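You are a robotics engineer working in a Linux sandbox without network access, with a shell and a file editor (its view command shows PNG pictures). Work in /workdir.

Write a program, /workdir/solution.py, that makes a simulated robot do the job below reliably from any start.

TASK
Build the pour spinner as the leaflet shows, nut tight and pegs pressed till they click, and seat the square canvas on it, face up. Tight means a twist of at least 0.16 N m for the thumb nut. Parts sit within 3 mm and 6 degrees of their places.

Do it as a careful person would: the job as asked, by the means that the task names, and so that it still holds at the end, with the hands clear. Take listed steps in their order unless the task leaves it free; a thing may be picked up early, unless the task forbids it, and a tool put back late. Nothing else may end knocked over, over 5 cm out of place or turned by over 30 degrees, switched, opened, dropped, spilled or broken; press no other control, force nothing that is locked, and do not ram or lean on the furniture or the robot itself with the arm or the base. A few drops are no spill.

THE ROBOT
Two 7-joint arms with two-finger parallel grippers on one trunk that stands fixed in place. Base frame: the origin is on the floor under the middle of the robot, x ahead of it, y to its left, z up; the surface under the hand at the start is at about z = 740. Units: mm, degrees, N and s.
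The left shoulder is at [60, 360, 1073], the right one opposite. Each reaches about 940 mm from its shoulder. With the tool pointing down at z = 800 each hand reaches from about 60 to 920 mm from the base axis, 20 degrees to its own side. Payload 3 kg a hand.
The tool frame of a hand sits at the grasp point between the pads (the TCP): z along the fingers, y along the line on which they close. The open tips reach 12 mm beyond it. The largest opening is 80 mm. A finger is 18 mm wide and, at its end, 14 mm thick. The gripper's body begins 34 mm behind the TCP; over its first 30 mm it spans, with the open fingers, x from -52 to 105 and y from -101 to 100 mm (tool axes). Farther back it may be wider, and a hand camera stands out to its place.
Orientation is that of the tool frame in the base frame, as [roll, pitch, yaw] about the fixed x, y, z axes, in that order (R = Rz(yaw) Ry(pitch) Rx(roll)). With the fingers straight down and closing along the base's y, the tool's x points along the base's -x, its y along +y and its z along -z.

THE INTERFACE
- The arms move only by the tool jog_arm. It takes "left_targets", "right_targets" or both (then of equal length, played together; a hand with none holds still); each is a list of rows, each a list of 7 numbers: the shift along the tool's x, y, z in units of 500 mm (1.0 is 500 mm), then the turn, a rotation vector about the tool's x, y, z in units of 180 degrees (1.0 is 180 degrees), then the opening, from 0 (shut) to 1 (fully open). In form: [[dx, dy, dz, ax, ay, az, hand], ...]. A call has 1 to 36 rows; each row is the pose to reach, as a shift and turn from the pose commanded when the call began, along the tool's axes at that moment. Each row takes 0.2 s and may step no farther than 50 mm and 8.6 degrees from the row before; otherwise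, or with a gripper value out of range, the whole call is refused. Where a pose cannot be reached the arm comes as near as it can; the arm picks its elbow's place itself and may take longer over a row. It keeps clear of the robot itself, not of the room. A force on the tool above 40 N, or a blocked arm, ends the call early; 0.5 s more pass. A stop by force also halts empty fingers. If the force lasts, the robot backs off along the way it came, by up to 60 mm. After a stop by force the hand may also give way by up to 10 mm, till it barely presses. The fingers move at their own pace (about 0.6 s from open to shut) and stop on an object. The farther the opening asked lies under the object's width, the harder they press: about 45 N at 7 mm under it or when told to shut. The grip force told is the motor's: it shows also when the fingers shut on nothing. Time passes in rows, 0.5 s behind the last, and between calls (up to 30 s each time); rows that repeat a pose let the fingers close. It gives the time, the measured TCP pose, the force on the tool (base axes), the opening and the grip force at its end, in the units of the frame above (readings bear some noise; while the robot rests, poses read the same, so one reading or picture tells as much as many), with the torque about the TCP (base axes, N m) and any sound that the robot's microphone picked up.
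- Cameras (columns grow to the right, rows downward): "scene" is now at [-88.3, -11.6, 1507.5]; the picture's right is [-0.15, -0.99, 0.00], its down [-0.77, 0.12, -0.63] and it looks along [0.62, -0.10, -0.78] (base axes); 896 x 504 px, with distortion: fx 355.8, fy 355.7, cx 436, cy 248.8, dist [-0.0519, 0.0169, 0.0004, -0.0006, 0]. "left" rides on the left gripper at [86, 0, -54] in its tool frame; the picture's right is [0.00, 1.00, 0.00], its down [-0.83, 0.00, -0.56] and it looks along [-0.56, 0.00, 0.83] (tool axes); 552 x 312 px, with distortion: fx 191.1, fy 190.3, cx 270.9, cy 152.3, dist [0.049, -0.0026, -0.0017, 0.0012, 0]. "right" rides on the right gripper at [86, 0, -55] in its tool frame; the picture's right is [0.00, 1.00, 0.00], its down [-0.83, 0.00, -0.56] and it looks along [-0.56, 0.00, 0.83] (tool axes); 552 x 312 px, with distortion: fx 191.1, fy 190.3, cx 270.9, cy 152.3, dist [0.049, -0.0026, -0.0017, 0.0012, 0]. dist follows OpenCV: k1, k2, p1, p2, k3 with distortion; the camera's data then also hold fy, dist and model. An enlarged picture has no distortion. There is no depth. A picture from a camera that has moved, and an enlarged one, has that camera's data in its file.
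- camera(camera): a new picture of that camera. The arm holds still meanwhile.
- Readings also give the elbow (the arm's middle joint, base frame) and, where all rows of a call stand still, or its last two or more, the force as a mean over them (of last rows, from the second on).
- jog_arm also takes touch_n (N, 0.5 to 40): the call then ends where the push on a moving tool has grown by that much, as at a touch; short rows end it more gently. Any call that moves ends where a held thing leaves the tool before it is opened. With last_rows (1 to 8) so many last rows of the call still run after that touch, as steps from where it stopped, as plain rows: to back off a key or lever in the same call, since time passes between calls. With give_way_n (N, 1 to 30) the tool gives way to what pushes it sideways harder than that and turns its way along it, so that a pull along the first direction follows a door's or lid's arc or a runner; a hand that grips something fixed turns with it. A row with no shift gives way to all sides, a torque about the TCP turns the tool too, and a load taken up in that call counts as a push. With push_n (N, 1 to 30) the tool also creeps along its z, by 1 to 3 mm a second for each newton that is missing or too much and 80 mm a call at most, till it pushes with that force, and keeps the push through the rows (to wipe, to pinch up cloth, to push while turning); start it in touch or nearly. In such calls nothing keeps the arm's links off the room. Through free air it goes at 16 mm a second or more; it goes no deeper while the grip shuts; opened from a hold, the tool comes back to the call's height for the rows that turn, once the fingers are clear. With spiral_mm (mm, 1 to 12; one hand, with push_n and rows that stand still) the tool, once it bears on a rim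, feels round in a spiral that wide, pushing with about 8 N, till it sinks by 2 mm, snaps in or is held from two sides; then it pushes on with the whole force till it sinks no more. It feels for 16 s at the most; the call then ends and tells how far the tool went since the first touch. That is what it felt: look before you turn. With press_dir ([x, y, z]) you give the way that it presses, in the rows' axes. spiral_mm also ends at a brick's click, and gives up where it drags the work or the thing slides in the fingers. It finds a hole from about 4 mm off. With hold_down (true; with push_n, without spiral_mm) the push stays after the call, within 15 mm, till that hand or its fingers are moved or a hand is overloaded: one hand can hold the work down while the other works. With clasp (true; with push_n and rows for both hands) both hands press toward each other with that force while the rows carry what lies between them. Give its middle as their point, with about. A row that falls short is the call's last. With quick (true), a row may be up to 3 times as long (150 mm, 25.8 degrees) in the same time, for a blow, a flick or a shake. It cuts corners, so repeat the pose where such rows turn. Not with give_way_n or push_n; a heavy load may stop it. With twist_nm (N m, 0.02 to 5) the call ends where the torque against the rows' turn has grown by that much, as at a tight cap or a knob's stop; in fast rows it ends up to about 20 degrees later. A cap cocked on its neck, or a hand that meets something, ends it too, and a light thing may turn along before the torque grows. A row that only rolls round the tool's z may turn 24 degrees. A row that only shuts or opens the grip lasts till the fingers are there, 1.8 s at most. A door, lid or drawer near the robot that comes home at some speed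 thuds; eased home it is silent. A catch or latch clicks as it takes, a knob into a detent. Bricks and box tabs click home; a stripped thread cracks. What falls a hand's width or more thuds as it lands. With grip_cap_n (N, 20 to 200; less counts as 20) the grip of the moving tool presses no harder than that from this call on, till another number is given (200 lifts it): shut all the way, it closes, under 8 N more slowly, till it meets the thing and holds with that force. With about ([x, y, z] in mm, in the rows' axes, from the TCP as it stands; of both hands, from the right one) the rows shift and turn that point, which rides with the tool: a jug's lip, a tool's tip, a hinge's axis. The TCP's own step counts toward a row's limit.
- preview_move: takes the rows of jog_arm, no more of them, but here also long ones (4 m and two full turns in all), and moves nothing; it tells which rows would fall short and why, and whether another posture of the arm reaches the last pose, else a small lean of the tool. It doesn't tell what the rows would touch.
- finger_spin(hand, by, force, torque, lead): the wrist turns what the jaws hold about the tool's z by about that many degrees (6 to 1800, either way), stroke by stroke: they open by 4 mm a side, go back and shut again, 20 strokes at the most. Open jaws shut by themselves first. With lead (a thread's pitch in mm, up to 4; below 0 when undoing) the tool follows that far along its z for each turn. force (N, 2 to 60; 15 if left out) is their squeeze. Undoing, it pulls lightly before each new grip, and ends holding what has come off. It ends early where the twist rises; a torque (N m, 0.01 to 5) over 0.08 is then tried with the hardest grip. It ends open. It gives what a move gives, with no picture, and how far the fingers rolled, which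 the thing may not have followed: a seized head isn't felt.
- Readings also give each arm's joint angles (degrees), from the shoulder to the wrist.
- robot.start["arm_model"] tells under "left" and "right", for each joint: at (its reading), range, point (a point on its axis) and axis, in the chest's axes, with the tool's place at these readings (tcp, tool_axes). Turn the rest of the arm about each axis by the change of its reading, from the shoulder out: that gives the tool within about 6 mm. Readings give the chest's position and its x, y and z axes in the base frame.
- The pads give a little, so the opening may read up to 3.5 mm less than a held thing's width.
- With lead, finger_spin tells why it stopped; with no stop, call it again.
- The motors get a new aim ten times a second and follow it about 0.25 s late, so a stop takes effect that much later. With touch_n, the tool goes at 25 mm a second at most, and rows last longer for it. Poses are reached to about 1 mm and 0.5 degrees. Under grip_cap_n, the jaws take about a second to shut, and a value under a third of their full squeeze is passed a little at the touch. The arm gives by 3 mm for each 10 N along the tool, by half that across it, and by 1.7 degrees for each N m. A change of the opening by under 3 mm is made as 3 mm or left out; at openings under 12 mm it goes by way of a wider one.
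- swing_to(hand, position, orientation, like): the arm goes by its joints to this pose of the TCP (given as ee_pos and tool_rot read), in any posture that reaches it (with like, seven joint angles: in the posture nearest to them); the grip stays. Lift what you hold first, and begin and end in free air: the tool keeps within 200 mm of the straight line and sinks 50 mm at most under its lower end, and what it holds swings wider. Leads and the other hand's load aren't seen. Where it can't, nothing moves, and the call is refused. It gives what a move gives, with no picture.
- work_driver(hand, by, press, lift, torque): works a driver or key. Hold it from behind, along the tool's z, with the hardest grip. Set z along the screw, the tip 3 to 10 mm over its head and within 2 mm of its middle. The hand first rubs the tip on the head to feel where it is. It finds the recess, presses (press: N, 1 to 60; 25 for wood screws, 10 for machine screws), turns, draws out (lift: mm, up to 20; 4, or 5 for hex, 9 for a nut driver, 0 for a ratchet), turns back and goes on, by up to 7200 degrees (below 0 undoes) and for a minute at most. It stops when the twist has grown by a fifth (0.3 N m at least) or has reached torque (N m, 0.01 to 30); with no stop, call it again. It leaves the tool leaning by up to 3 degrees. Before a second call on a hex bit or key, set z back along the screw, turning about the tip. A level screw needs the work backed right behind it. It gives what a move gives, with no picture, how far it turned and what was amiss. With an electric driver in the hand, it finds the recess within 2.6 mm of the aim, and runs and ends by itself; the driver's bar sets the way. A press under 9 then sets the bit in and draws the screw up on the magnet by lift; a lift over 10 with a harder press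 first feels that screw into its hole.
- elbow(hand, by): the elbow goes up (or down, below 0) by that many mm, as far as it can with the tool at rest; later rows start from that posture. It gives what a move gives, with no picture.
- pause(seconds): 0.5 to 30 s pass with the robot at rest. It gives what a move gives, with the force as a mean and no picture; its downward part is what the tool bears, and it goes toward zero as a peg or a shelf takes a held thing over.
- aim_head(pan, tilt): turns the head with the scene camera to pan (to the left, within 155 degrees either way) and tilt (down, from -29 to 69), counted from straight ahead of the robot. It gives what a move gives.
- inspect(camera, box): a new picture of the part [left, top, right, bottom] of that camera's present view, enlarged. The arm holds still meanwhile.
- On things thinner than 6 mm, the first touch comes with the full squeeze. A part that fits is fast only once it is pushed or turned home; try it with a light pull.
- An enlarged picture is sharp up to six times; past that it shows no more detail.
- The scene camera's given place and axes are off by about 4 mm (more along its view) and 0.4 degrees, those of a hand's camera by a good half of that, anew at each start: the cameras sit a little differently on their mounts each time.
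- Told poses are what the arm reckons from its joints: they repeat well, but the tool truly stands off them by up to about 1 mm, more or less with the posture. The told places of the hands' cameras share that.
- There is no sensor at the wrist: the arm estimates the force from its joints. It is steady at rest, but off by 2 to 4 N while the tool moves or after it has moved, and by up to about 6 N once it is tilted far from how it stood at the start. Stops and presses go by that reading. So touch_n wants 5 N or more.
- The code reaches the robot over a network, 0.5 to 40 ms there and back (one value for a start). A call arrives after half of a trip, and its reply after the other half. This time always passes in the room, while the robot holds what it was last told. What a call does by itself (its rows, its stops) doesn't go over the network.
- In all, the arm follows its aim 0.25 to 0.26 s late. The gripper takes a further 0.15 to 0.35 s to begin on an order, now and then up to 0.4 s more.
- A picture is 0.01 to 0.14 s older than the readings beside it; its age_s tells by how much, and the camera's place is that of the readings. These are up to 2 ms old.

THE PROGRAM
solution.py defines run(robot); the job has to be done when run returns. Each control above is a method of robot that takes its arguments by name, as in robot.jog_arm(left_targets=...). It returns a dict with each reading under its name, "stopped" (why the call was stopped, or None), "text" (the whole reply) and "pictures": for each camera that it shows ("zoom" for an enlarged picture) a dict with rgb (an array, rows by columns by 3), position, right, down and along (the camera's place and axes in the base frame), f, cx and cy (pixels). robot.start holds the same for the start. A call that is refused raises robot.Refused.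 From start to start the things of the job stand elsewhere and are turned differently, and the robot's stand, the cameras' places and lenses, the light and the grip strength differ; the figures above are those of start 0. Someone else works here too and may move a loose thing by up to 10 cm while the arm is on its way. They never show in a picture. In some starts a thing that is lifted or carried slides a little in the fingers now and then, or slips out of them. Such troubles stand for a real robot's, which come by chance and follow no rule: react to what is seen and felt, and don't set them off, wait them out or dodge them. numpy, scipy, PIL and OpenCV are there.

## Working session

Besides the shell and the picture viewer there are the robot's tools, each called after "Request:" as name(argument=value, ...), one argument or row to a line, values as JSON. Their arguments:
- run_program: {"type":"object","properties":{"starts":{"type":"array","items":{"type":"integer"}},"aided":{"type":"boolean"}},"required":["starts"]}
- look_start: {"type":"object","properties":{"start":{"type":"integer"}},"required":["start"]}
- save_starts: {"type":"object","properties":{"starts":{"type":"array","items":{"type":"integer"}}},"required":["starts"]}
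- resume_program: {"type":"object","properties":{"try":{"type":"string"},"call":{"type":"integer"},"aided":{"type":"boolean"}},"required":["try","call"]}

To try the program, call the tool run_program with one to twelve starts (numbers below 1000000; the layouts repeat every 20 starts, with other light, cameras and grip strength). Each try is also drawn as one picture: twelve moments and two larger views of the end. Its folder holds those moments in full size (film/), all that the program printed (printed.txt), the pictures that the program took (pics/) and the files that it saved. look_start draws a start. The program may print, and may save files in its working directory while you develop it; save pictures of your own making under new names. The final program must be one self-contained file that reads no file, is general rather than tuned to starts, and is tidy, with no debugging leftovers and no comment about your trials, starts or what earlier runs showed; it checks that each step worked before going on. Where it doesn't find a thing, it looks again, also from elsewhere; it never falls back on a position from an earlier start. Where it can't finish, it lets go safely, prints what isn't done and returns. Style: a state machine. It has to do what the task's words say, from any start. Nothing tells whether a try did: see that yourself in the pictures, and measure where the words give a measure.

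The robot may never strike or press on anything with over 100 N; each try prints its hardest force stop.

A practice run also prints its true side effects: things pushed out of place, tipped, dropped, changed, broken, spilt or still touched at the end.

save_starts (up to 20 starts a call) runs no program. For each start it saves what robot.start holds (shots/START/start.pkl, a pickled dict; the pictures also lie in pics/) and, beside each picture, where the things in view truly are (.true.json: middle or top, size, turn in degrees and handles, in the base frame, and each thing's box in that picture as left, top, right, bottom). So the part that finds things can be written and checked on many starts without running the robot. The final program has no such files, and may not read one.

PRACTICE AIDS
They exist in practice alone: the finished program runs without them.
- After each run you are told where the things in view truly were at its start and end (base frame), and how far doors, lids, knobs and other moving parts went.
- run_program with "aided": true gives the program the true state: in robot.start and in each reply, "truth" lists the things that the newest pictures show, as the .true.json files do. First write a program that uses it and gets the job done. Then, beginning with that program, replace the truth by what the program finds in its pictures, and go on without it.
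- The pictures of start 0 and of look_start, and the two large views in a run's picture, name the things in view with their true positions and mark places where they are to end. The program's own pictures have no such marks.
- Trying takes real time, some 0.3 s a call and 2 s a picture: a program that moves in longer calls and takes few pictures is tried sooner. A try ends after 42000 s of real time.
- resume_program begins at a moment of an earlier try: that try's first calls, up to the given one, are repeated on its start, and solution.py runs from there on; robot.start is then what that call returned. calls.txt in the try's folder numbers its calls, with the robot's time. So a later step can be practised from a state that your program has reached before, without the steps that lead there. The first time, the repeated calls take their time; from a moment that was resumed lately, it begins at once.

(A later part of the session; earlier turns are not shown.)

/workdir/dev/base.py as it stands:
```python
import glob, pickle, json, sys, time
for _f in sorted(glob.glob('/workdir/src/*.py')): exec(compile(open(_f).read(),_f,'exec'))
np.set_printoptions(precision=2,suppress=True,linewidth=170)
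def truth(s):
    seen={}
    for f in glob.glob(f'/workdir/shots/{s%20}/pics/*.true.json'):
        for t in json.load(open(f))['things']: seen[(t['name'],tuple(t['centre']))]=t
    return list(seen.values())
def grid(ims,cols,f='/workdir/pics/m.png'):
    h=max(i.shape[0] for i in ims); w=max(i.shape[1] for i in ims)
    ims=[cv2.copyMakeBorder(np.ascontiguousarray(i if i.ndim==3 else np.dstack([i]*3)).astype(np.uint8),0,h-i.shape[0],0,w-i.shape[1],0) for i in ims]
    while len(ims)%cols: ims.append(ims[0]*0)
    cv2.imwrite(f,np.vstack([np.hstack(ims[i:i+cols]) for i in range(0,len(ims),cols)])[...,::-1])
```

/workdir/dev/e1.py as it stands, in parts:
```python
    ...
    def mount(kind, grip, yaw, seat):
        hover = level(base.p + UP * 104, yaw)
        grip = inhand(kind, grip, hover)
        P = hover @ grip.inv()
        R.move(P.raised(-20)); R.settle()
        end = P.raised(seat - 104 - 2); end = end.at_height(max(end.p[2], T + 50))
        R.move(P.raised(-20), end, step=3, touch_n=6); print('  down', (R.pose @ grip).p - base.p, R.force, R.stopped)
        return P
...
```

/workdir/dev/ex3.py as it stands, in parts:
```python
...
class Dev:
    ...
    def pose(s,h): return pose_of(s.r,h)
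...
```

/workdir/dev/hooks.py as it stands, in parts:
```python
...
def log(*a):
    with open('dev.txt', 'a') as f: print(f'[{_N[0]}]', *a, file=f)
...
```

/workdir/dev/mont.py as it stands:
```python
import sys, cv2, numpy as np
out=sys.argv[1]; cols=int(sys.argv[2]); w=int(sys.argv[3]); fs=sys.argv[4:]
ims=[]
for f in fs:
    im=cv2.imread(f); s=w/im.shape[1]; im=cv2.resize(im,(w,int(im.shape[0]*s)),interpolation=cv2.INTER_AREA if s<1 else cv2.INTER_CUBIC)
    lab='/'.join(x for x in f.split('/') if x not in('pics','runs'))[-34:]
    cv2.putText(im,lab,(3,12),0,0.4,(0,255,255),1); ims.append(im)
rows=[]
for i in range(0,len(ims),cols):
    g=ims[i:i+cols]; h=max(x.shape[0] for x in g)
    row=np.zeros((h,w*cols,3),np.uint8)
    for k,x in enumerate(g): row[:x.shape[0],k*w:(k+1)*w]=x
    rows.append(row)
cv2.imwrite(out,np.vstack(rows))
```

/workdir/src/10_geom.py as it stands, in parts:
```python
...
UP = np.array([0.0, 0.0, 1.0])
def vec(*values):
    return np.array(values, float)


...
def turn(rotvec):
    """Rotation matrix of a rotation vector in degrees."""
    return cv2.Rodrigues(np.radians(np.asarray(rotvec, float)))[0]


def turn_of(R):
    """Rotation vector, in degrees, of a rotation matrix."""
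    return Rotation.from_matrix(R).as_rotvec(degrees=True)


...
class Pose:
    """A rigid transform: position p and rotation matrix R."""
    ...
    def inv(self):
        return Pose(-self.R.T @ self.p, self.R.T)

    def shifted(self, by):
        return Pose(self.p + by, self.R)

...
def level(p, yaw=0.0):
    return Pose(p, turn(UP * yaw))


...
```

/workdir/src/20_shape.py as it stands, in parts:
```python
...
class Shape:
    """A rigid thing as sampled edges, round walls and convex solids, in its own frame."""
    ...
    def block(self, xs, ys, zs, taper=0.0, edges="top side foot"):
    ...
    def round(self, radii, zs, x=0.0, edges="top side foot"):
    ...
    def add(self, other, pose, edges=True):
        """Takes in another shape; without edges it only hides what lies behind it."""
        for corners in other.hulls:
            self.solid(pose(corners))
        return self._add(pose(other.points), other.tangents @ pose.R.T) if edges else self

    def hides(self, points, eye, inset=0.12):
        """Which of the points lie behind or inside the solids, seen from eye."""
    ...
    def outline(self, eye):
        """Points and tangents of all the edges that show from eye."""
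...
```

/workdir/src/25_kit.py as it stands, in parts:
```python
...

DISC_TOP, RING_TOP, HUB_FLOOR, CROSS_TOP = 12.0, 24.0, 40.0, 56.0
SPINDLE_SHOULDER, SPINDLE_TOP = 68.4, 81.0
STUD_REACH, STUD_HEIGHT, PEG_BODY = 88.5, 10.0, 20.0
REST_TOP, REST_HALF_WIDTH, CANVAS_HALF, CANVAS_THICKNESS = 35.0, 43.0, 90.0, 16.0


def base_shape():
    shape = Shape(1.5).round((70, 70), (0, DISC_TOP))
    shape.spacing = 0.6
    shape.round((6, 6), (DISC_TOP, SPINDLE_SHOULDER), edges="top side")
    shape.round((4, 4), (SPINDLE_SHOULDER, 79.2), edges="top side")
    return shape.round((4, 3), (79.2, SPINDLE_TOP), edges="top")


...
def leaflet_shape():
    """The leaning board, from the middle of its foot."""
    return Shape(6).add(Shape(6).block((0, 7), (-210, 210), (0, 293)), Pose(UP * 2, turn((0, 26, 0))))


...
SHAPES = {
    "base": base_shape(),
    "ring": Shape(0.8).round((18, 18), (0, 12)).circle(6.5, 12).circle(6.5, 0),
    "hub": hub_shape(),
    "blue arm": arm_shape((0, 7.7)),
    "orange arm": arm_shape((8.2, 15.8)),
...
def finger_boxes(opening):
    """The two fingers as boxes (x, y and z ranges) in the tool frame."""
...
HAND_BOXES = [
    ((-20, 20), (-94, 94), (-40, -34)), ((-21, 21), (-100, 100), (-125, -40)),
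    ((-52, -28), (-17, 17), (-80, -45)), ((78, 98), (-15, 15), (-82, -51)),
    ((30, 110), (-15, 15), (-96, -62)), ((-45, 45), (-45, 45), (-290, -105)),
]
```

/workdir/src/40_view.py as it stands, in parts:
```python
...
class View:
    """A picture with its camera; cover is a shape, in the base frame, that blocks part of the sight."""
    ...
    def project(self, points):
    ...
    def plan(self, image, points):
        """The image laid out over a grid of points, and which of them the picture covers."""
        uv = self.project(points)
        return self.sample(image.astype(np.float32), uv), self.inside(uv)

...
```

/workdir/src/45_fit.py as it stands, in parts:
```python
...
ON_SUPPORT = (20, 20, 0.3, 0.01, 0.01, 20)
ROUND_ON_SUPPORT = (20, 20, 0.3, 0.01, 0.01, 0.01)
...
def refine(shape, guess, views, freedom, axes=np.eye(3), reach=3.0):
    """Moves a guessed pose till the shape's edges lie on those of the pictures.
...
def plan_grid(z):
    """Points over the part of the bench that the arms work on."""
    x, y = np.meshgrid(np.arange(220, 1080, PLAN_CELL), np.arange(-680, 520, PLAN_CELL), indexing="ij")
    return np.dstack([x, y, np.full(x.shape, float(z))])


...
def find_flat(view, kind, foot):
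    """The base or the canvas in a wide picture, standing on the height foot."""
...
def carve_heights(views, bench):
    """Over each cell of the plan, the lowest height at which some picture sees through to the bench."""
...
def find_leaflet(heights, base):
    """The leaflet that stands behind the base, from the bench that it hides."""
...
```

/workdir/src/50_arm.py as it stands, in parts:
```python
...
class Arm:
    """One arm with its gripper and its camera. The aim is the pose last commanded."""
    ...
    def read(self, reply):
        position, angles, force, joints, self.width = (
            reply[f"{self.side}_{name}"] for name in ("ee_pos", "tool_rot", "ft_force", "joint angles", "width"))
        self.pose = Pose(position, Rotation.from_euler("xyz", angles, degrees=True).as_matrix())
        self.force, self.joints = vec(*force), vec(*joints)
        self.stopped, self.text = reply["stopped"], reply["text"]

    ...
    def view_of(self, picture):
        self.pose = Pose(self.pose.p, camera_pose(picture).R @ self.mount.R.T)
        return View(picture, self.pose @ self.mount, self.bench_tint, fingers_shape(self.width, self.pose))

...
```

```bash
cd /workdir; head -14 runs/011_start0/printed.txt | cut -c1-200; python3 dev/mont.py pics/m.png 5 380 $(ls runs/011_start0/pics/*zoom.png | tail -n +4)
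```

```text
cal 1.0 [ 87.07  -0.42 -58.43]
[610.83 -90.14 740.64] rv[ 0. -0. -0.]
[610.29 -89.82 740.61] rv[ 0.  0. -0.]
base [610.34 -90.13 741.18] rv[ 0. -0. -0.] 0.8143187066974595
ring [392.43 100.47 741.23] rv[ 0. -0. 45.] 0.9930795847750865
w 33.8 [ 0.6 -0.7 -0.1]
  inhand [-0.38  0.1  13.27] rv[  -0.3 -179.8    0. ] -> [ 0.12 -0.01 13.38] [-0.15 -0.07  0.  ] 0.97
  down [ 0.17 -0.21 36.55] [-0.8  1.7 -0.6] None
   head pan, tilt: [-8.7, 51.2]
hub [ 373.83 -226.18  741.01] rv[ 0.  -0.  51.5] 0.8746556473829201
w 49.1 [-1.4 -0.7  0.9]
  inhand [ 0.18  0.   19.29] rv[   0.1 -179.8   -0. ] -> [-0.24 -0.04 19.59] [-0.03 -0.16  0.04] 0.86
  down [ 0.73  0.02 35.74] [-1.1  1.   0.7] stopped in row 19 (right hand): the force on the tool changed by as much as was asked; the commanded pose now lies on the row's line, as far along as the to
   head pan, tilt: [-8.7, 51.2]
```

View /workdir/pics/m.png

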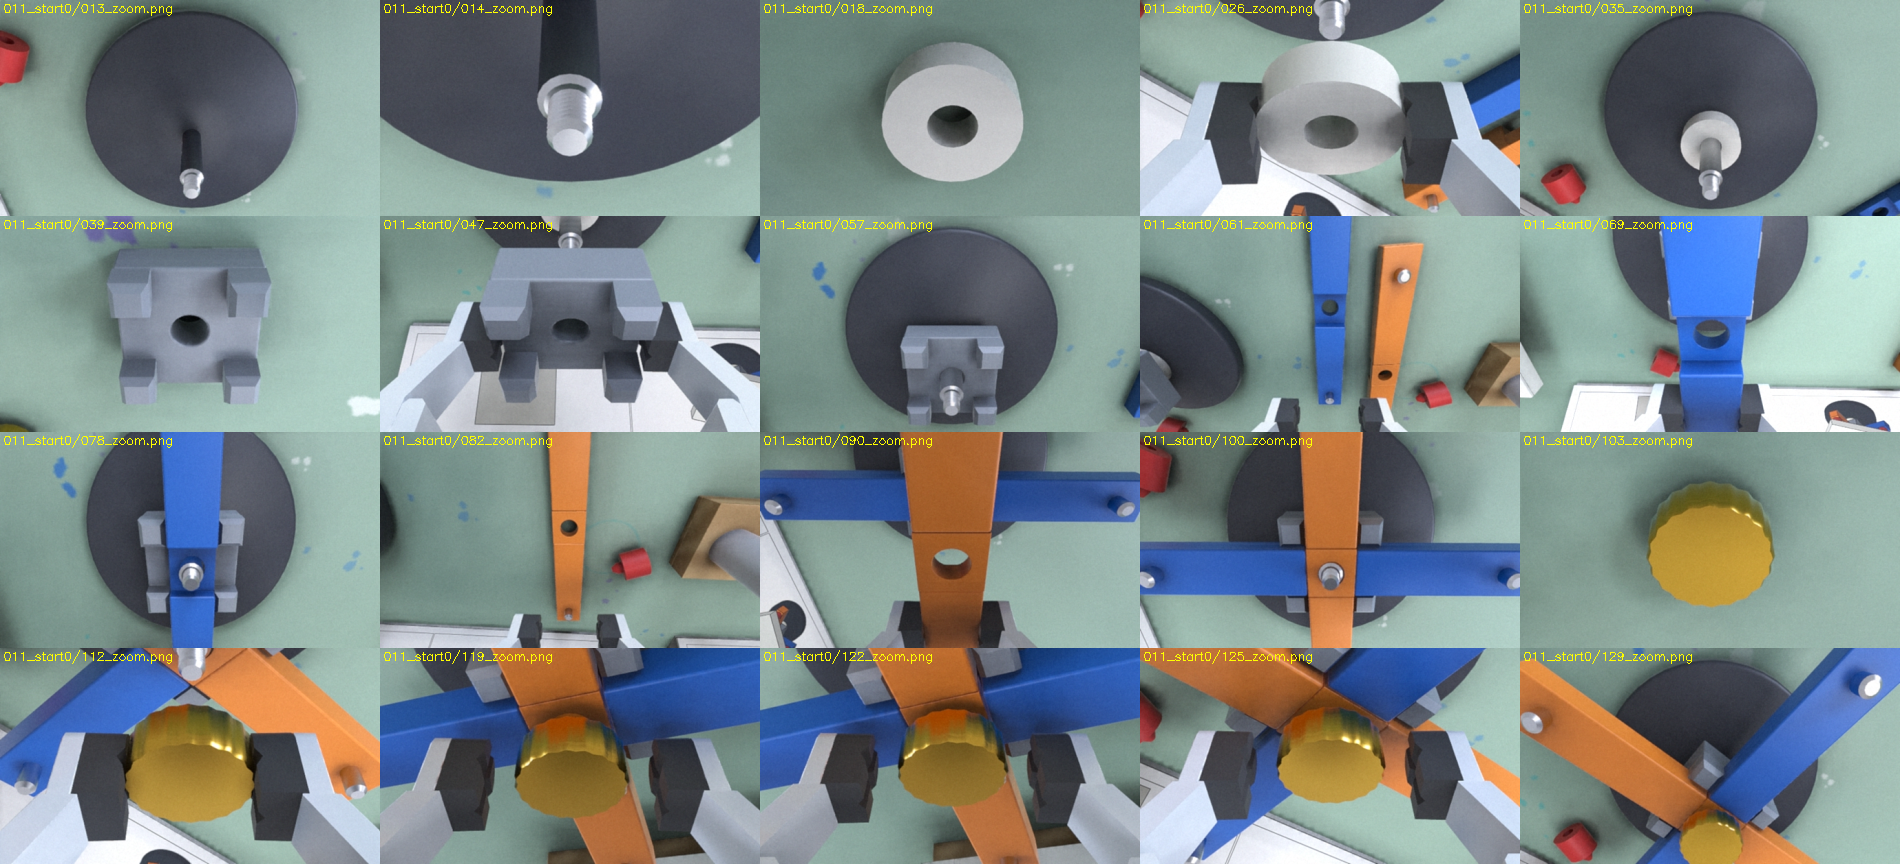

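```bash
cd /workdir && cat >> dev/base.py <<'EOF'
def calls(run):
    out=[]
    with open(glob.glob(f'/workdir/runs/{run}*/calls.pkl')[0],'rb') as f:
        while True:
            try: out.append(pickle.load(f))
            except EOFError: return out
def fmt(P): return 'None' if P is None else f'{P.p.round(2)} rv{turn_of(P.R).round(1)}'
class _R: pass
def hand_views(run,mount,side='right',start=None):
    C=calls(run); r=_R(); r.start=start or C[0][2]; A=Arm(r,side); A.mount=Pose(mount,A.mount.R); out={}
    for n,(name,kw,rep) in enumerate(C):
        if isinstance(rep,str) or n==0: continue
        if side+'_ee_pos' in rep: A.read(rep)
        if kw.get('camera')==side:
            v=A.view_of(list(rep['pictures'].values())[0]); v.tool=A.pose; v.w=A.width; out[n]=v
    return out
def draw(v,*items,z=1.5):
    im=cv2.resize(v.rgb,None,fx=z,fy=z,interpolation=cv2.INTER_CUBIC)
    for (sh,P),c in zip(items,[(0,255,0),(255,0,255),(255,255,0),(0,255,255)]*4):
        pts=P(sh.outline(P.inv()(v.pose.p))[0]); pts=pts[~v.cover.hides(pts,v.pose.p,-.8)]
        for u in (v.project(pts)+.5)*z-.5:
            if 0<=u[0]<im.shape[1]-1 and 0<=u[1]<im.shape[0]-1: im[int(round(u[1])),int(round(u[0]))]=c
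    return im
EOF
cat > dev/t4.py <<'EOF'
exec(open('dev/base.py').read())
for s in range(10): print(s,[(t['name'][:12],t['centre'],t['yaw'],t['size']) for t in truth(s) if t['name'] in('spinner base','spinner leaflet','canvas rest')])
V=hand_views('011',[87.07,-.42,-58.43]); ks=list(V); print(ks)
B=vec(610.34,-90.13,741.18)
for k in ks[7:9]:
  for z in (12,18,24):
    f=refine(SHAPES['ring'],level(B+UP*z),[V[k]],(.3,.3,9,.01,.01,.01)); print(k,z,f.pose.p-B,f.score)
EOF
python3 dev/t4.py
```

```text
0 [('canvas rest', [630.0, -332.0, 757.0], -93.0, [86.0, 190.0, 35.0])]
1 [('canvas rest', [646.0, -412.0, 757.0], -89.0, [86.0, 190.0, 35.0]), ('spinner base', [610.0, -140.0, 780.0], -90.0, [140.0, 140.0, 81.0])]
2 [('canvas rest', [592.0, -260.0, 757.0], -87.0, [86.0, 190.0, 35.0])]
3 []
4 [('canvas rest', [686.0, -299.0, 757.0], -95.0, [86.0, 190.0, 35.0])]
5 [('canvas rest', [712.0, -378.0, 757.0], -120.0, [86.0, 190.0, 35.0])]
6 [('canvas rest', [590.0, -284.0, 757.0], -89.0, [86.0, 190.0, 35.0]), ('spinner base', [610.0, -40.0, 780.0], -90.0, [140.0, 140.0, 81.0])]
7 [('spinner base', [610.0, -140.0, 780.0], -90.0, [140.0, 140.0, 81.0]), ('spinner leaf', [877.0, -165.0, 873.0], -91.0, [420.0, 193.0, 265.0]), ('canvas rest', [625.0, -398.0, 757.0], -74.0, [86.0, 190.0, 35.0])]
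8 [('canvas rest', [602.0, -269.0, 757.0], -112.0, [86.0, 190.0, 35.0]), ('spinner base', [610.0, -40.0, 780.0], -90.0, [140.0, 140.0, 81.0])]
9 [('canvas rest', [624.0, -311.0, 757.0], -70.0, [86.0, 190.0, 35.0]), ('spinner leaf', [859.0, -3.0, 873.0], -88.0, [420.0, 193.0, 265.0]), ('spinner base', [610.0, -40.0, 780.0], -90.0, [140.0, 140.0, 81.0])]
[4, 7, 8, 11, 12, 15, 22, 23, 30, 33, 40, 41, 48, 51, 58, 59, 66, 69, 76, 77, 84, 87, 94, 95, 100, 102, 104, 108]
23 12 [ 0.    0.   11.98] 0.10726643598615918
23 18 [-0.01  0.02 22.19] 0.0726643598615917
23 24 [ 0.01  0.   25.97] 0.13494809688581316
30 12 [ 0.02 -0.03 10.8 ] 0.49480968858131485
30 18 [-0.02 -0.14 23.27] 0.903114186851211
30 24 [-0.03 -0.15 23.32] 0.8996539792387543
```

View /workdir/runs/011_start0/film.png

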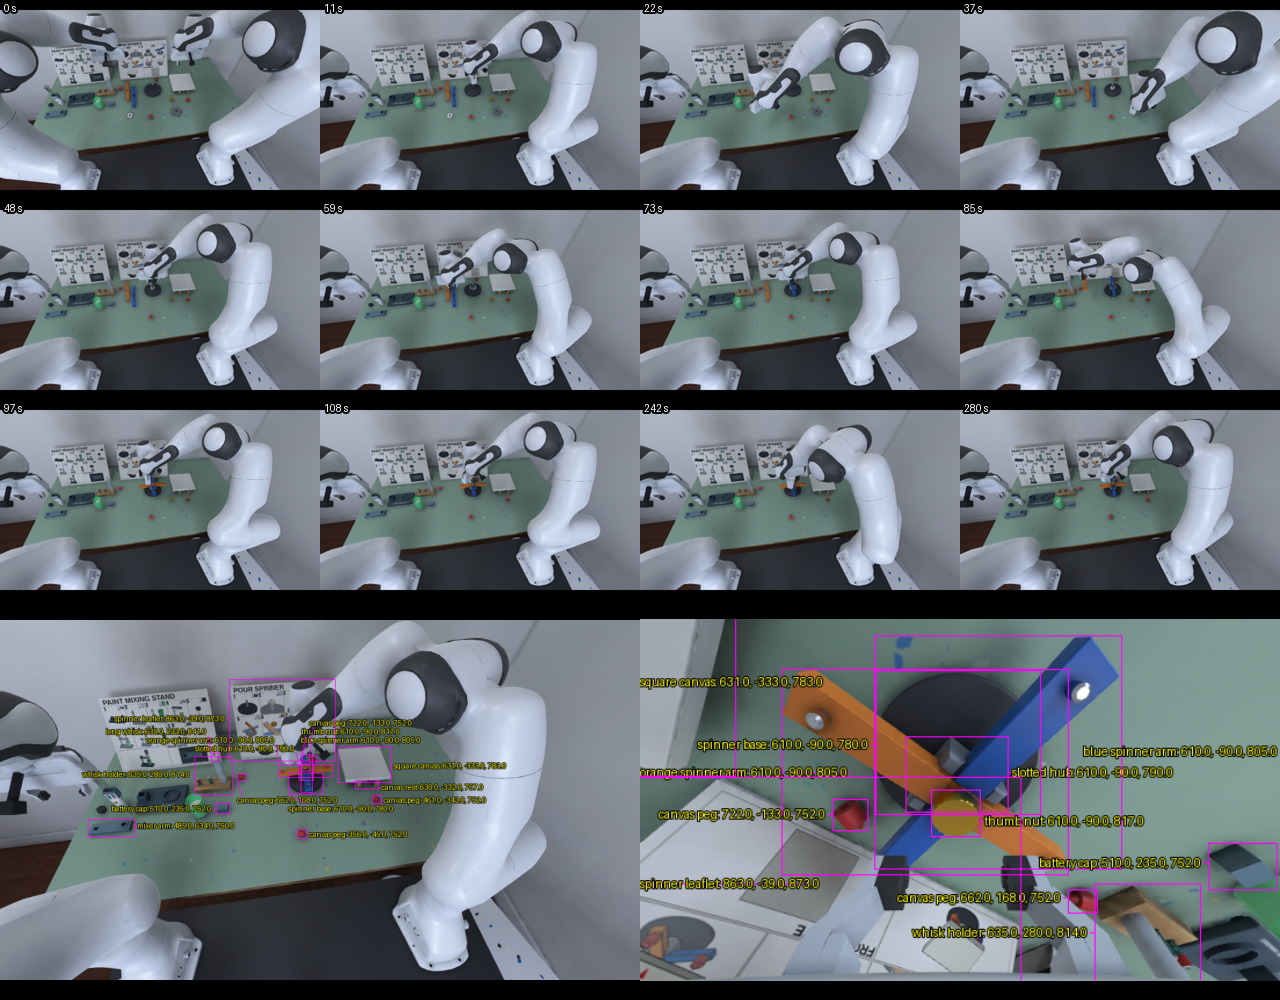

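```bash
cd /workdir && cat > dev/t5.py <<'EOF'
exec(open('dev/base.py').read())
st=pickle.load(open('shots/0/start.pkl','rb')); r=_R(); r.start=st
sh=Shape(2)
for b in HAND_BOXES+finger_boxes(80): sh.block(*b)
ims=[]
v=View(st['pictures']['scene'])
for side in('left','right'):
    A=Arm(r,side); im=draw(v,(sh,A.pose),z=4); u=(v.project(A.pose([0,0,-90]))*4).astype(int); ims.append(im[max(0,u[1]-250):u[1]+250,u[0]-300:u[0]+300])
L=pickle.load(open('runs/008_start0/log.pkl','rb'))
for l in L[-4:-2]:
    v=View(l['pic']); ims.append(draw(v,(sh,Pose(*l['pose'])),z=1)[:,150:750])
grid(ims,2)
EOF
python3 dev/t5.py
```

```text
(no output)
```

View /workdir/pics/m.png

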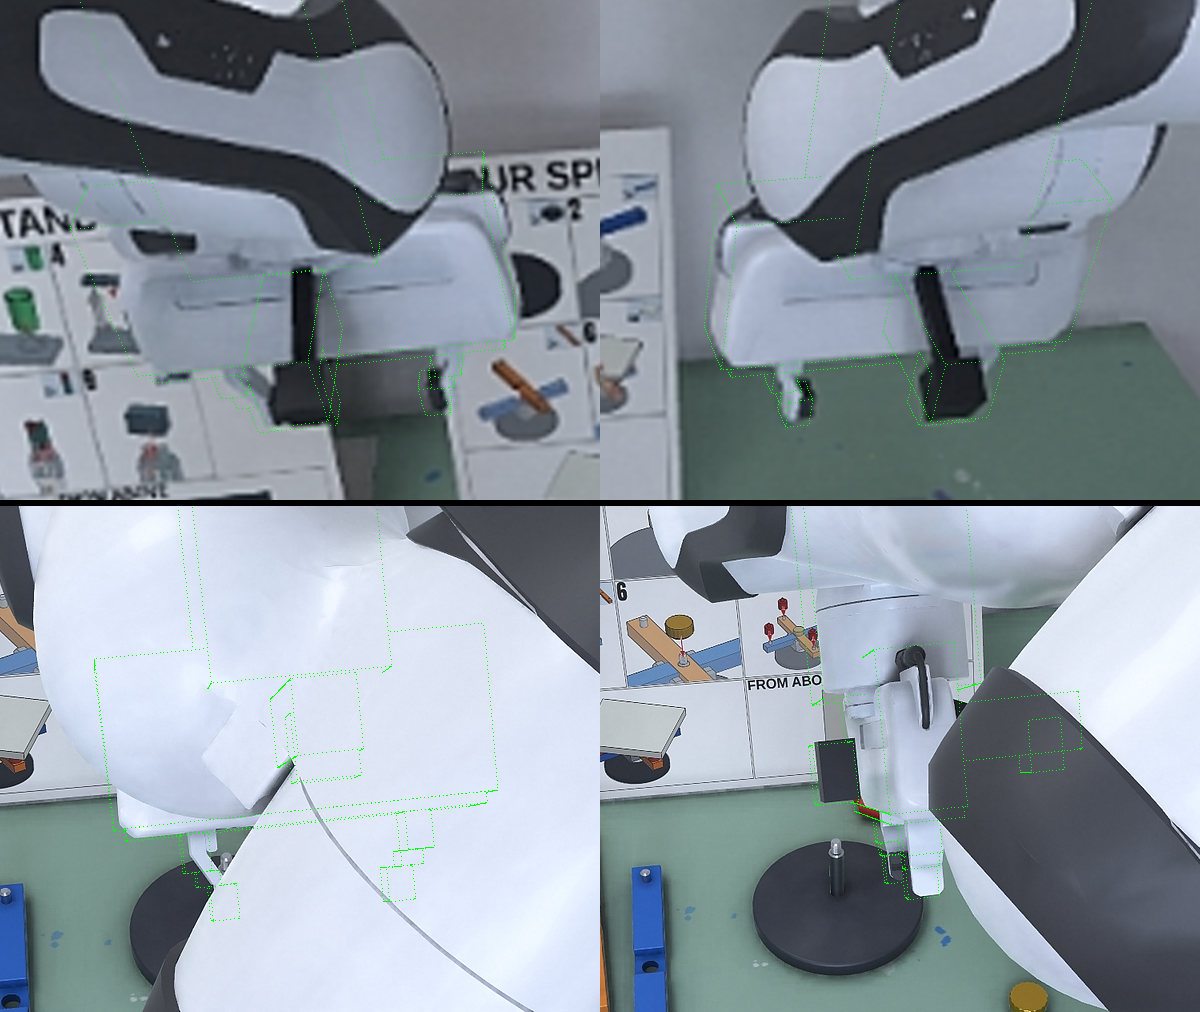

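```bash
cd /workdir && python3 - <<'EOF'
import re
p='src/25_kit.py'; s=open(p).read()
s=s.replace('''DISC_TOP, RING_TOP, HUB_FLOOR, CROSS_TOP = 12.0, 24.0, 40.0, 56.0
SPINDLE_SHOULDER, SPINDLE_TOP = 68.4, 81.0
''','''DISC_RIM, SPINDLE_FOOT, SPINDLE_SHOULDER, SPINDLE_TOP = 12.0, 24.0, 68.4, 81.0
''')
s=s.replace('''CANVAS_THICKNESS = 35.0, 43.0, 90.0, 16.0
''','''CANVAS_THICKNESS = 35.0, 43.0, 90.0, 16.0
LEAFLET_HALF_WIDTH, LEAFLET_LEAN = 210.0, 30.0

# The height of each part's underside over the bench once it is fitted, and the width by which it is gripped.
SEATS = {"ring": 24.0, "hub": 36.0, "blue arm": 52.0, "orange arm": 52.0, "nut": 70.0, "peg": 68.0, "canvas": 88.0}
WIDTHS = {"ring": 36.0, "hub": 50.0, "blue arm": 24.0, "orange arm": 24.0, "nut": 29.5, "peg": 24.0, "canvas": 16.0}
''')
s=s.replace('''Shape(1.5).round((70, 70), (0, DISC_TOP))''','''Shape(1.5).round((70, 70), (0, DISC_RIM)).round((70, 6), (DISC_RIM, SPINDLE_FOOT), edges="")''')
s=s.replace("(DISC_TOP, SPINDLE_SHOULDER)","(SPINDLE_FOOT, SPINDLE_SHOULDER)")
s=s.replace('''    return Shape(6).add(Shape(6).block((0, 7), (-210, 210), (0, 293)), Pose(UP * 2, turn((0, 26, 0))))''','''    board = Shape(6).block((0, 6), (-LEAFLET_HALF_WIDTH, LEAFLET_HALF_WIDTH), (0, 300))
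    return Shape().add(board, Pose(UP * 4, turn((0, LEAFLET_LEAN, 0))))''')
s=s.replace('''    ((-20, 20), (-94, 94), (-40, -34)), ((-21, 21), (-100, 100), (-125, -40)),''','''    ((-20, 20), (-94, 94), (-40, -34)), ((-24, 24), (-100, 100), (-125, -40)),''')
s=s.replace("((-45, 45), (-45, 45), (-290, -105))","((-46, 46), (-46, 46), (-290, -90))")
open(p,'w').write(s)
p='src/45_fit.py'; s=open(p).read(); s=s.replace('DISC_TOP','DISC_RIM'); open(p,'w').write(s)
EOF
cat > dev/t6.py <<'EOF'
exec(open('dev/base.py').read())
ims=[]
for s in (0,4,6):
    L=pickle.load(open(f'runs/010_start{s}/log.pkl','rb')); V=[View(l['pic']) for l in L]
    for v,l in zip(V,L):
        t,ok=v.plan(v.tint,plan_grid(740)[20:120,50:250]); v.bench_tint=np.median(t[ok],0)
    b=find_flat(V[0],'base',740); b2=refine(SHAPES['base'],b.pose,V[-1:],ROUND_ON_SUPPORT,reach=20); print(b.pose.p,b2.pose.p,b2.score)
    for v in V[:2]: v.pose=v.pose.shifted(b2.pose.p-b.pose.p)
    H=carve_heights(V[:1]+V[2:],740); lf=find_leaflet(H,b2.pose); print('   leaflet',lf.pose.p,lf.pose.yaw,lf.score)
    for fr in((9,9,.1,.01,5,5),ON_SUPPORT):
        f=refine(SHAPES['leaflet'],lf.pose,V[:1]+V[2:],fr,reach=10); print('   ',fmt(f.pose),f.score)
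    ims+=[draw(v,(SHAPES['leaflet'],f.pose),z=1) for v in (V[3],V[5])]
    ims.append(cv2.resize(cv2.applyColorMap((np.sqrt(H/270)*255).astype(np.uint8)[::-1,::-1].copy(),cv2.COLORMAP_TURBO)[...,::-1],None,fx=1.8,fy=1.8,interpolation=0))
grid(ims,3)
EOF
python3 dev/t6.py
```

```text
[615.58 -94.31 740.  ] [610.84 -89.77 739.94] 0.8349056603773585
   leaflet [764.   -36.   739.94] 0.0 0.9628356695175171
    [764.68 -36.45 740.94] rv[-0.   0.7 -1.5] 0.9344059405940595
    [765.34 -36.39 740.02] rv[ 0.   0.  -1.5] 0.9332509270704573
[675.29 -90.5  740.02] [658.32 -92.7  740.05] 0.825944170771757
   leaflet [820.   -64.   740.05] -2.0 0.9686068296432495
    [817.28 -60.89 741.06] rv[-0.   0.7 -1.9] 0.7620817843866171
    [817.93 -60.9  740.06] rv[ 0.  0. -2.] 0.7419753086419754
[605.53 -38.73 739.99] [608.74 -41.36 740.  ] 0.8356374807987711
   leaflet [784. -60. 740.] 0.0 0.9866180419921875
    [782.49 -59.97 738.4 ] rv[-0.  -1.2  0.4] 0.8865710560625815
    [781.38 -59.99 739.98] rv[ 0.  -0.   0.3] 0.8720626631853786
```

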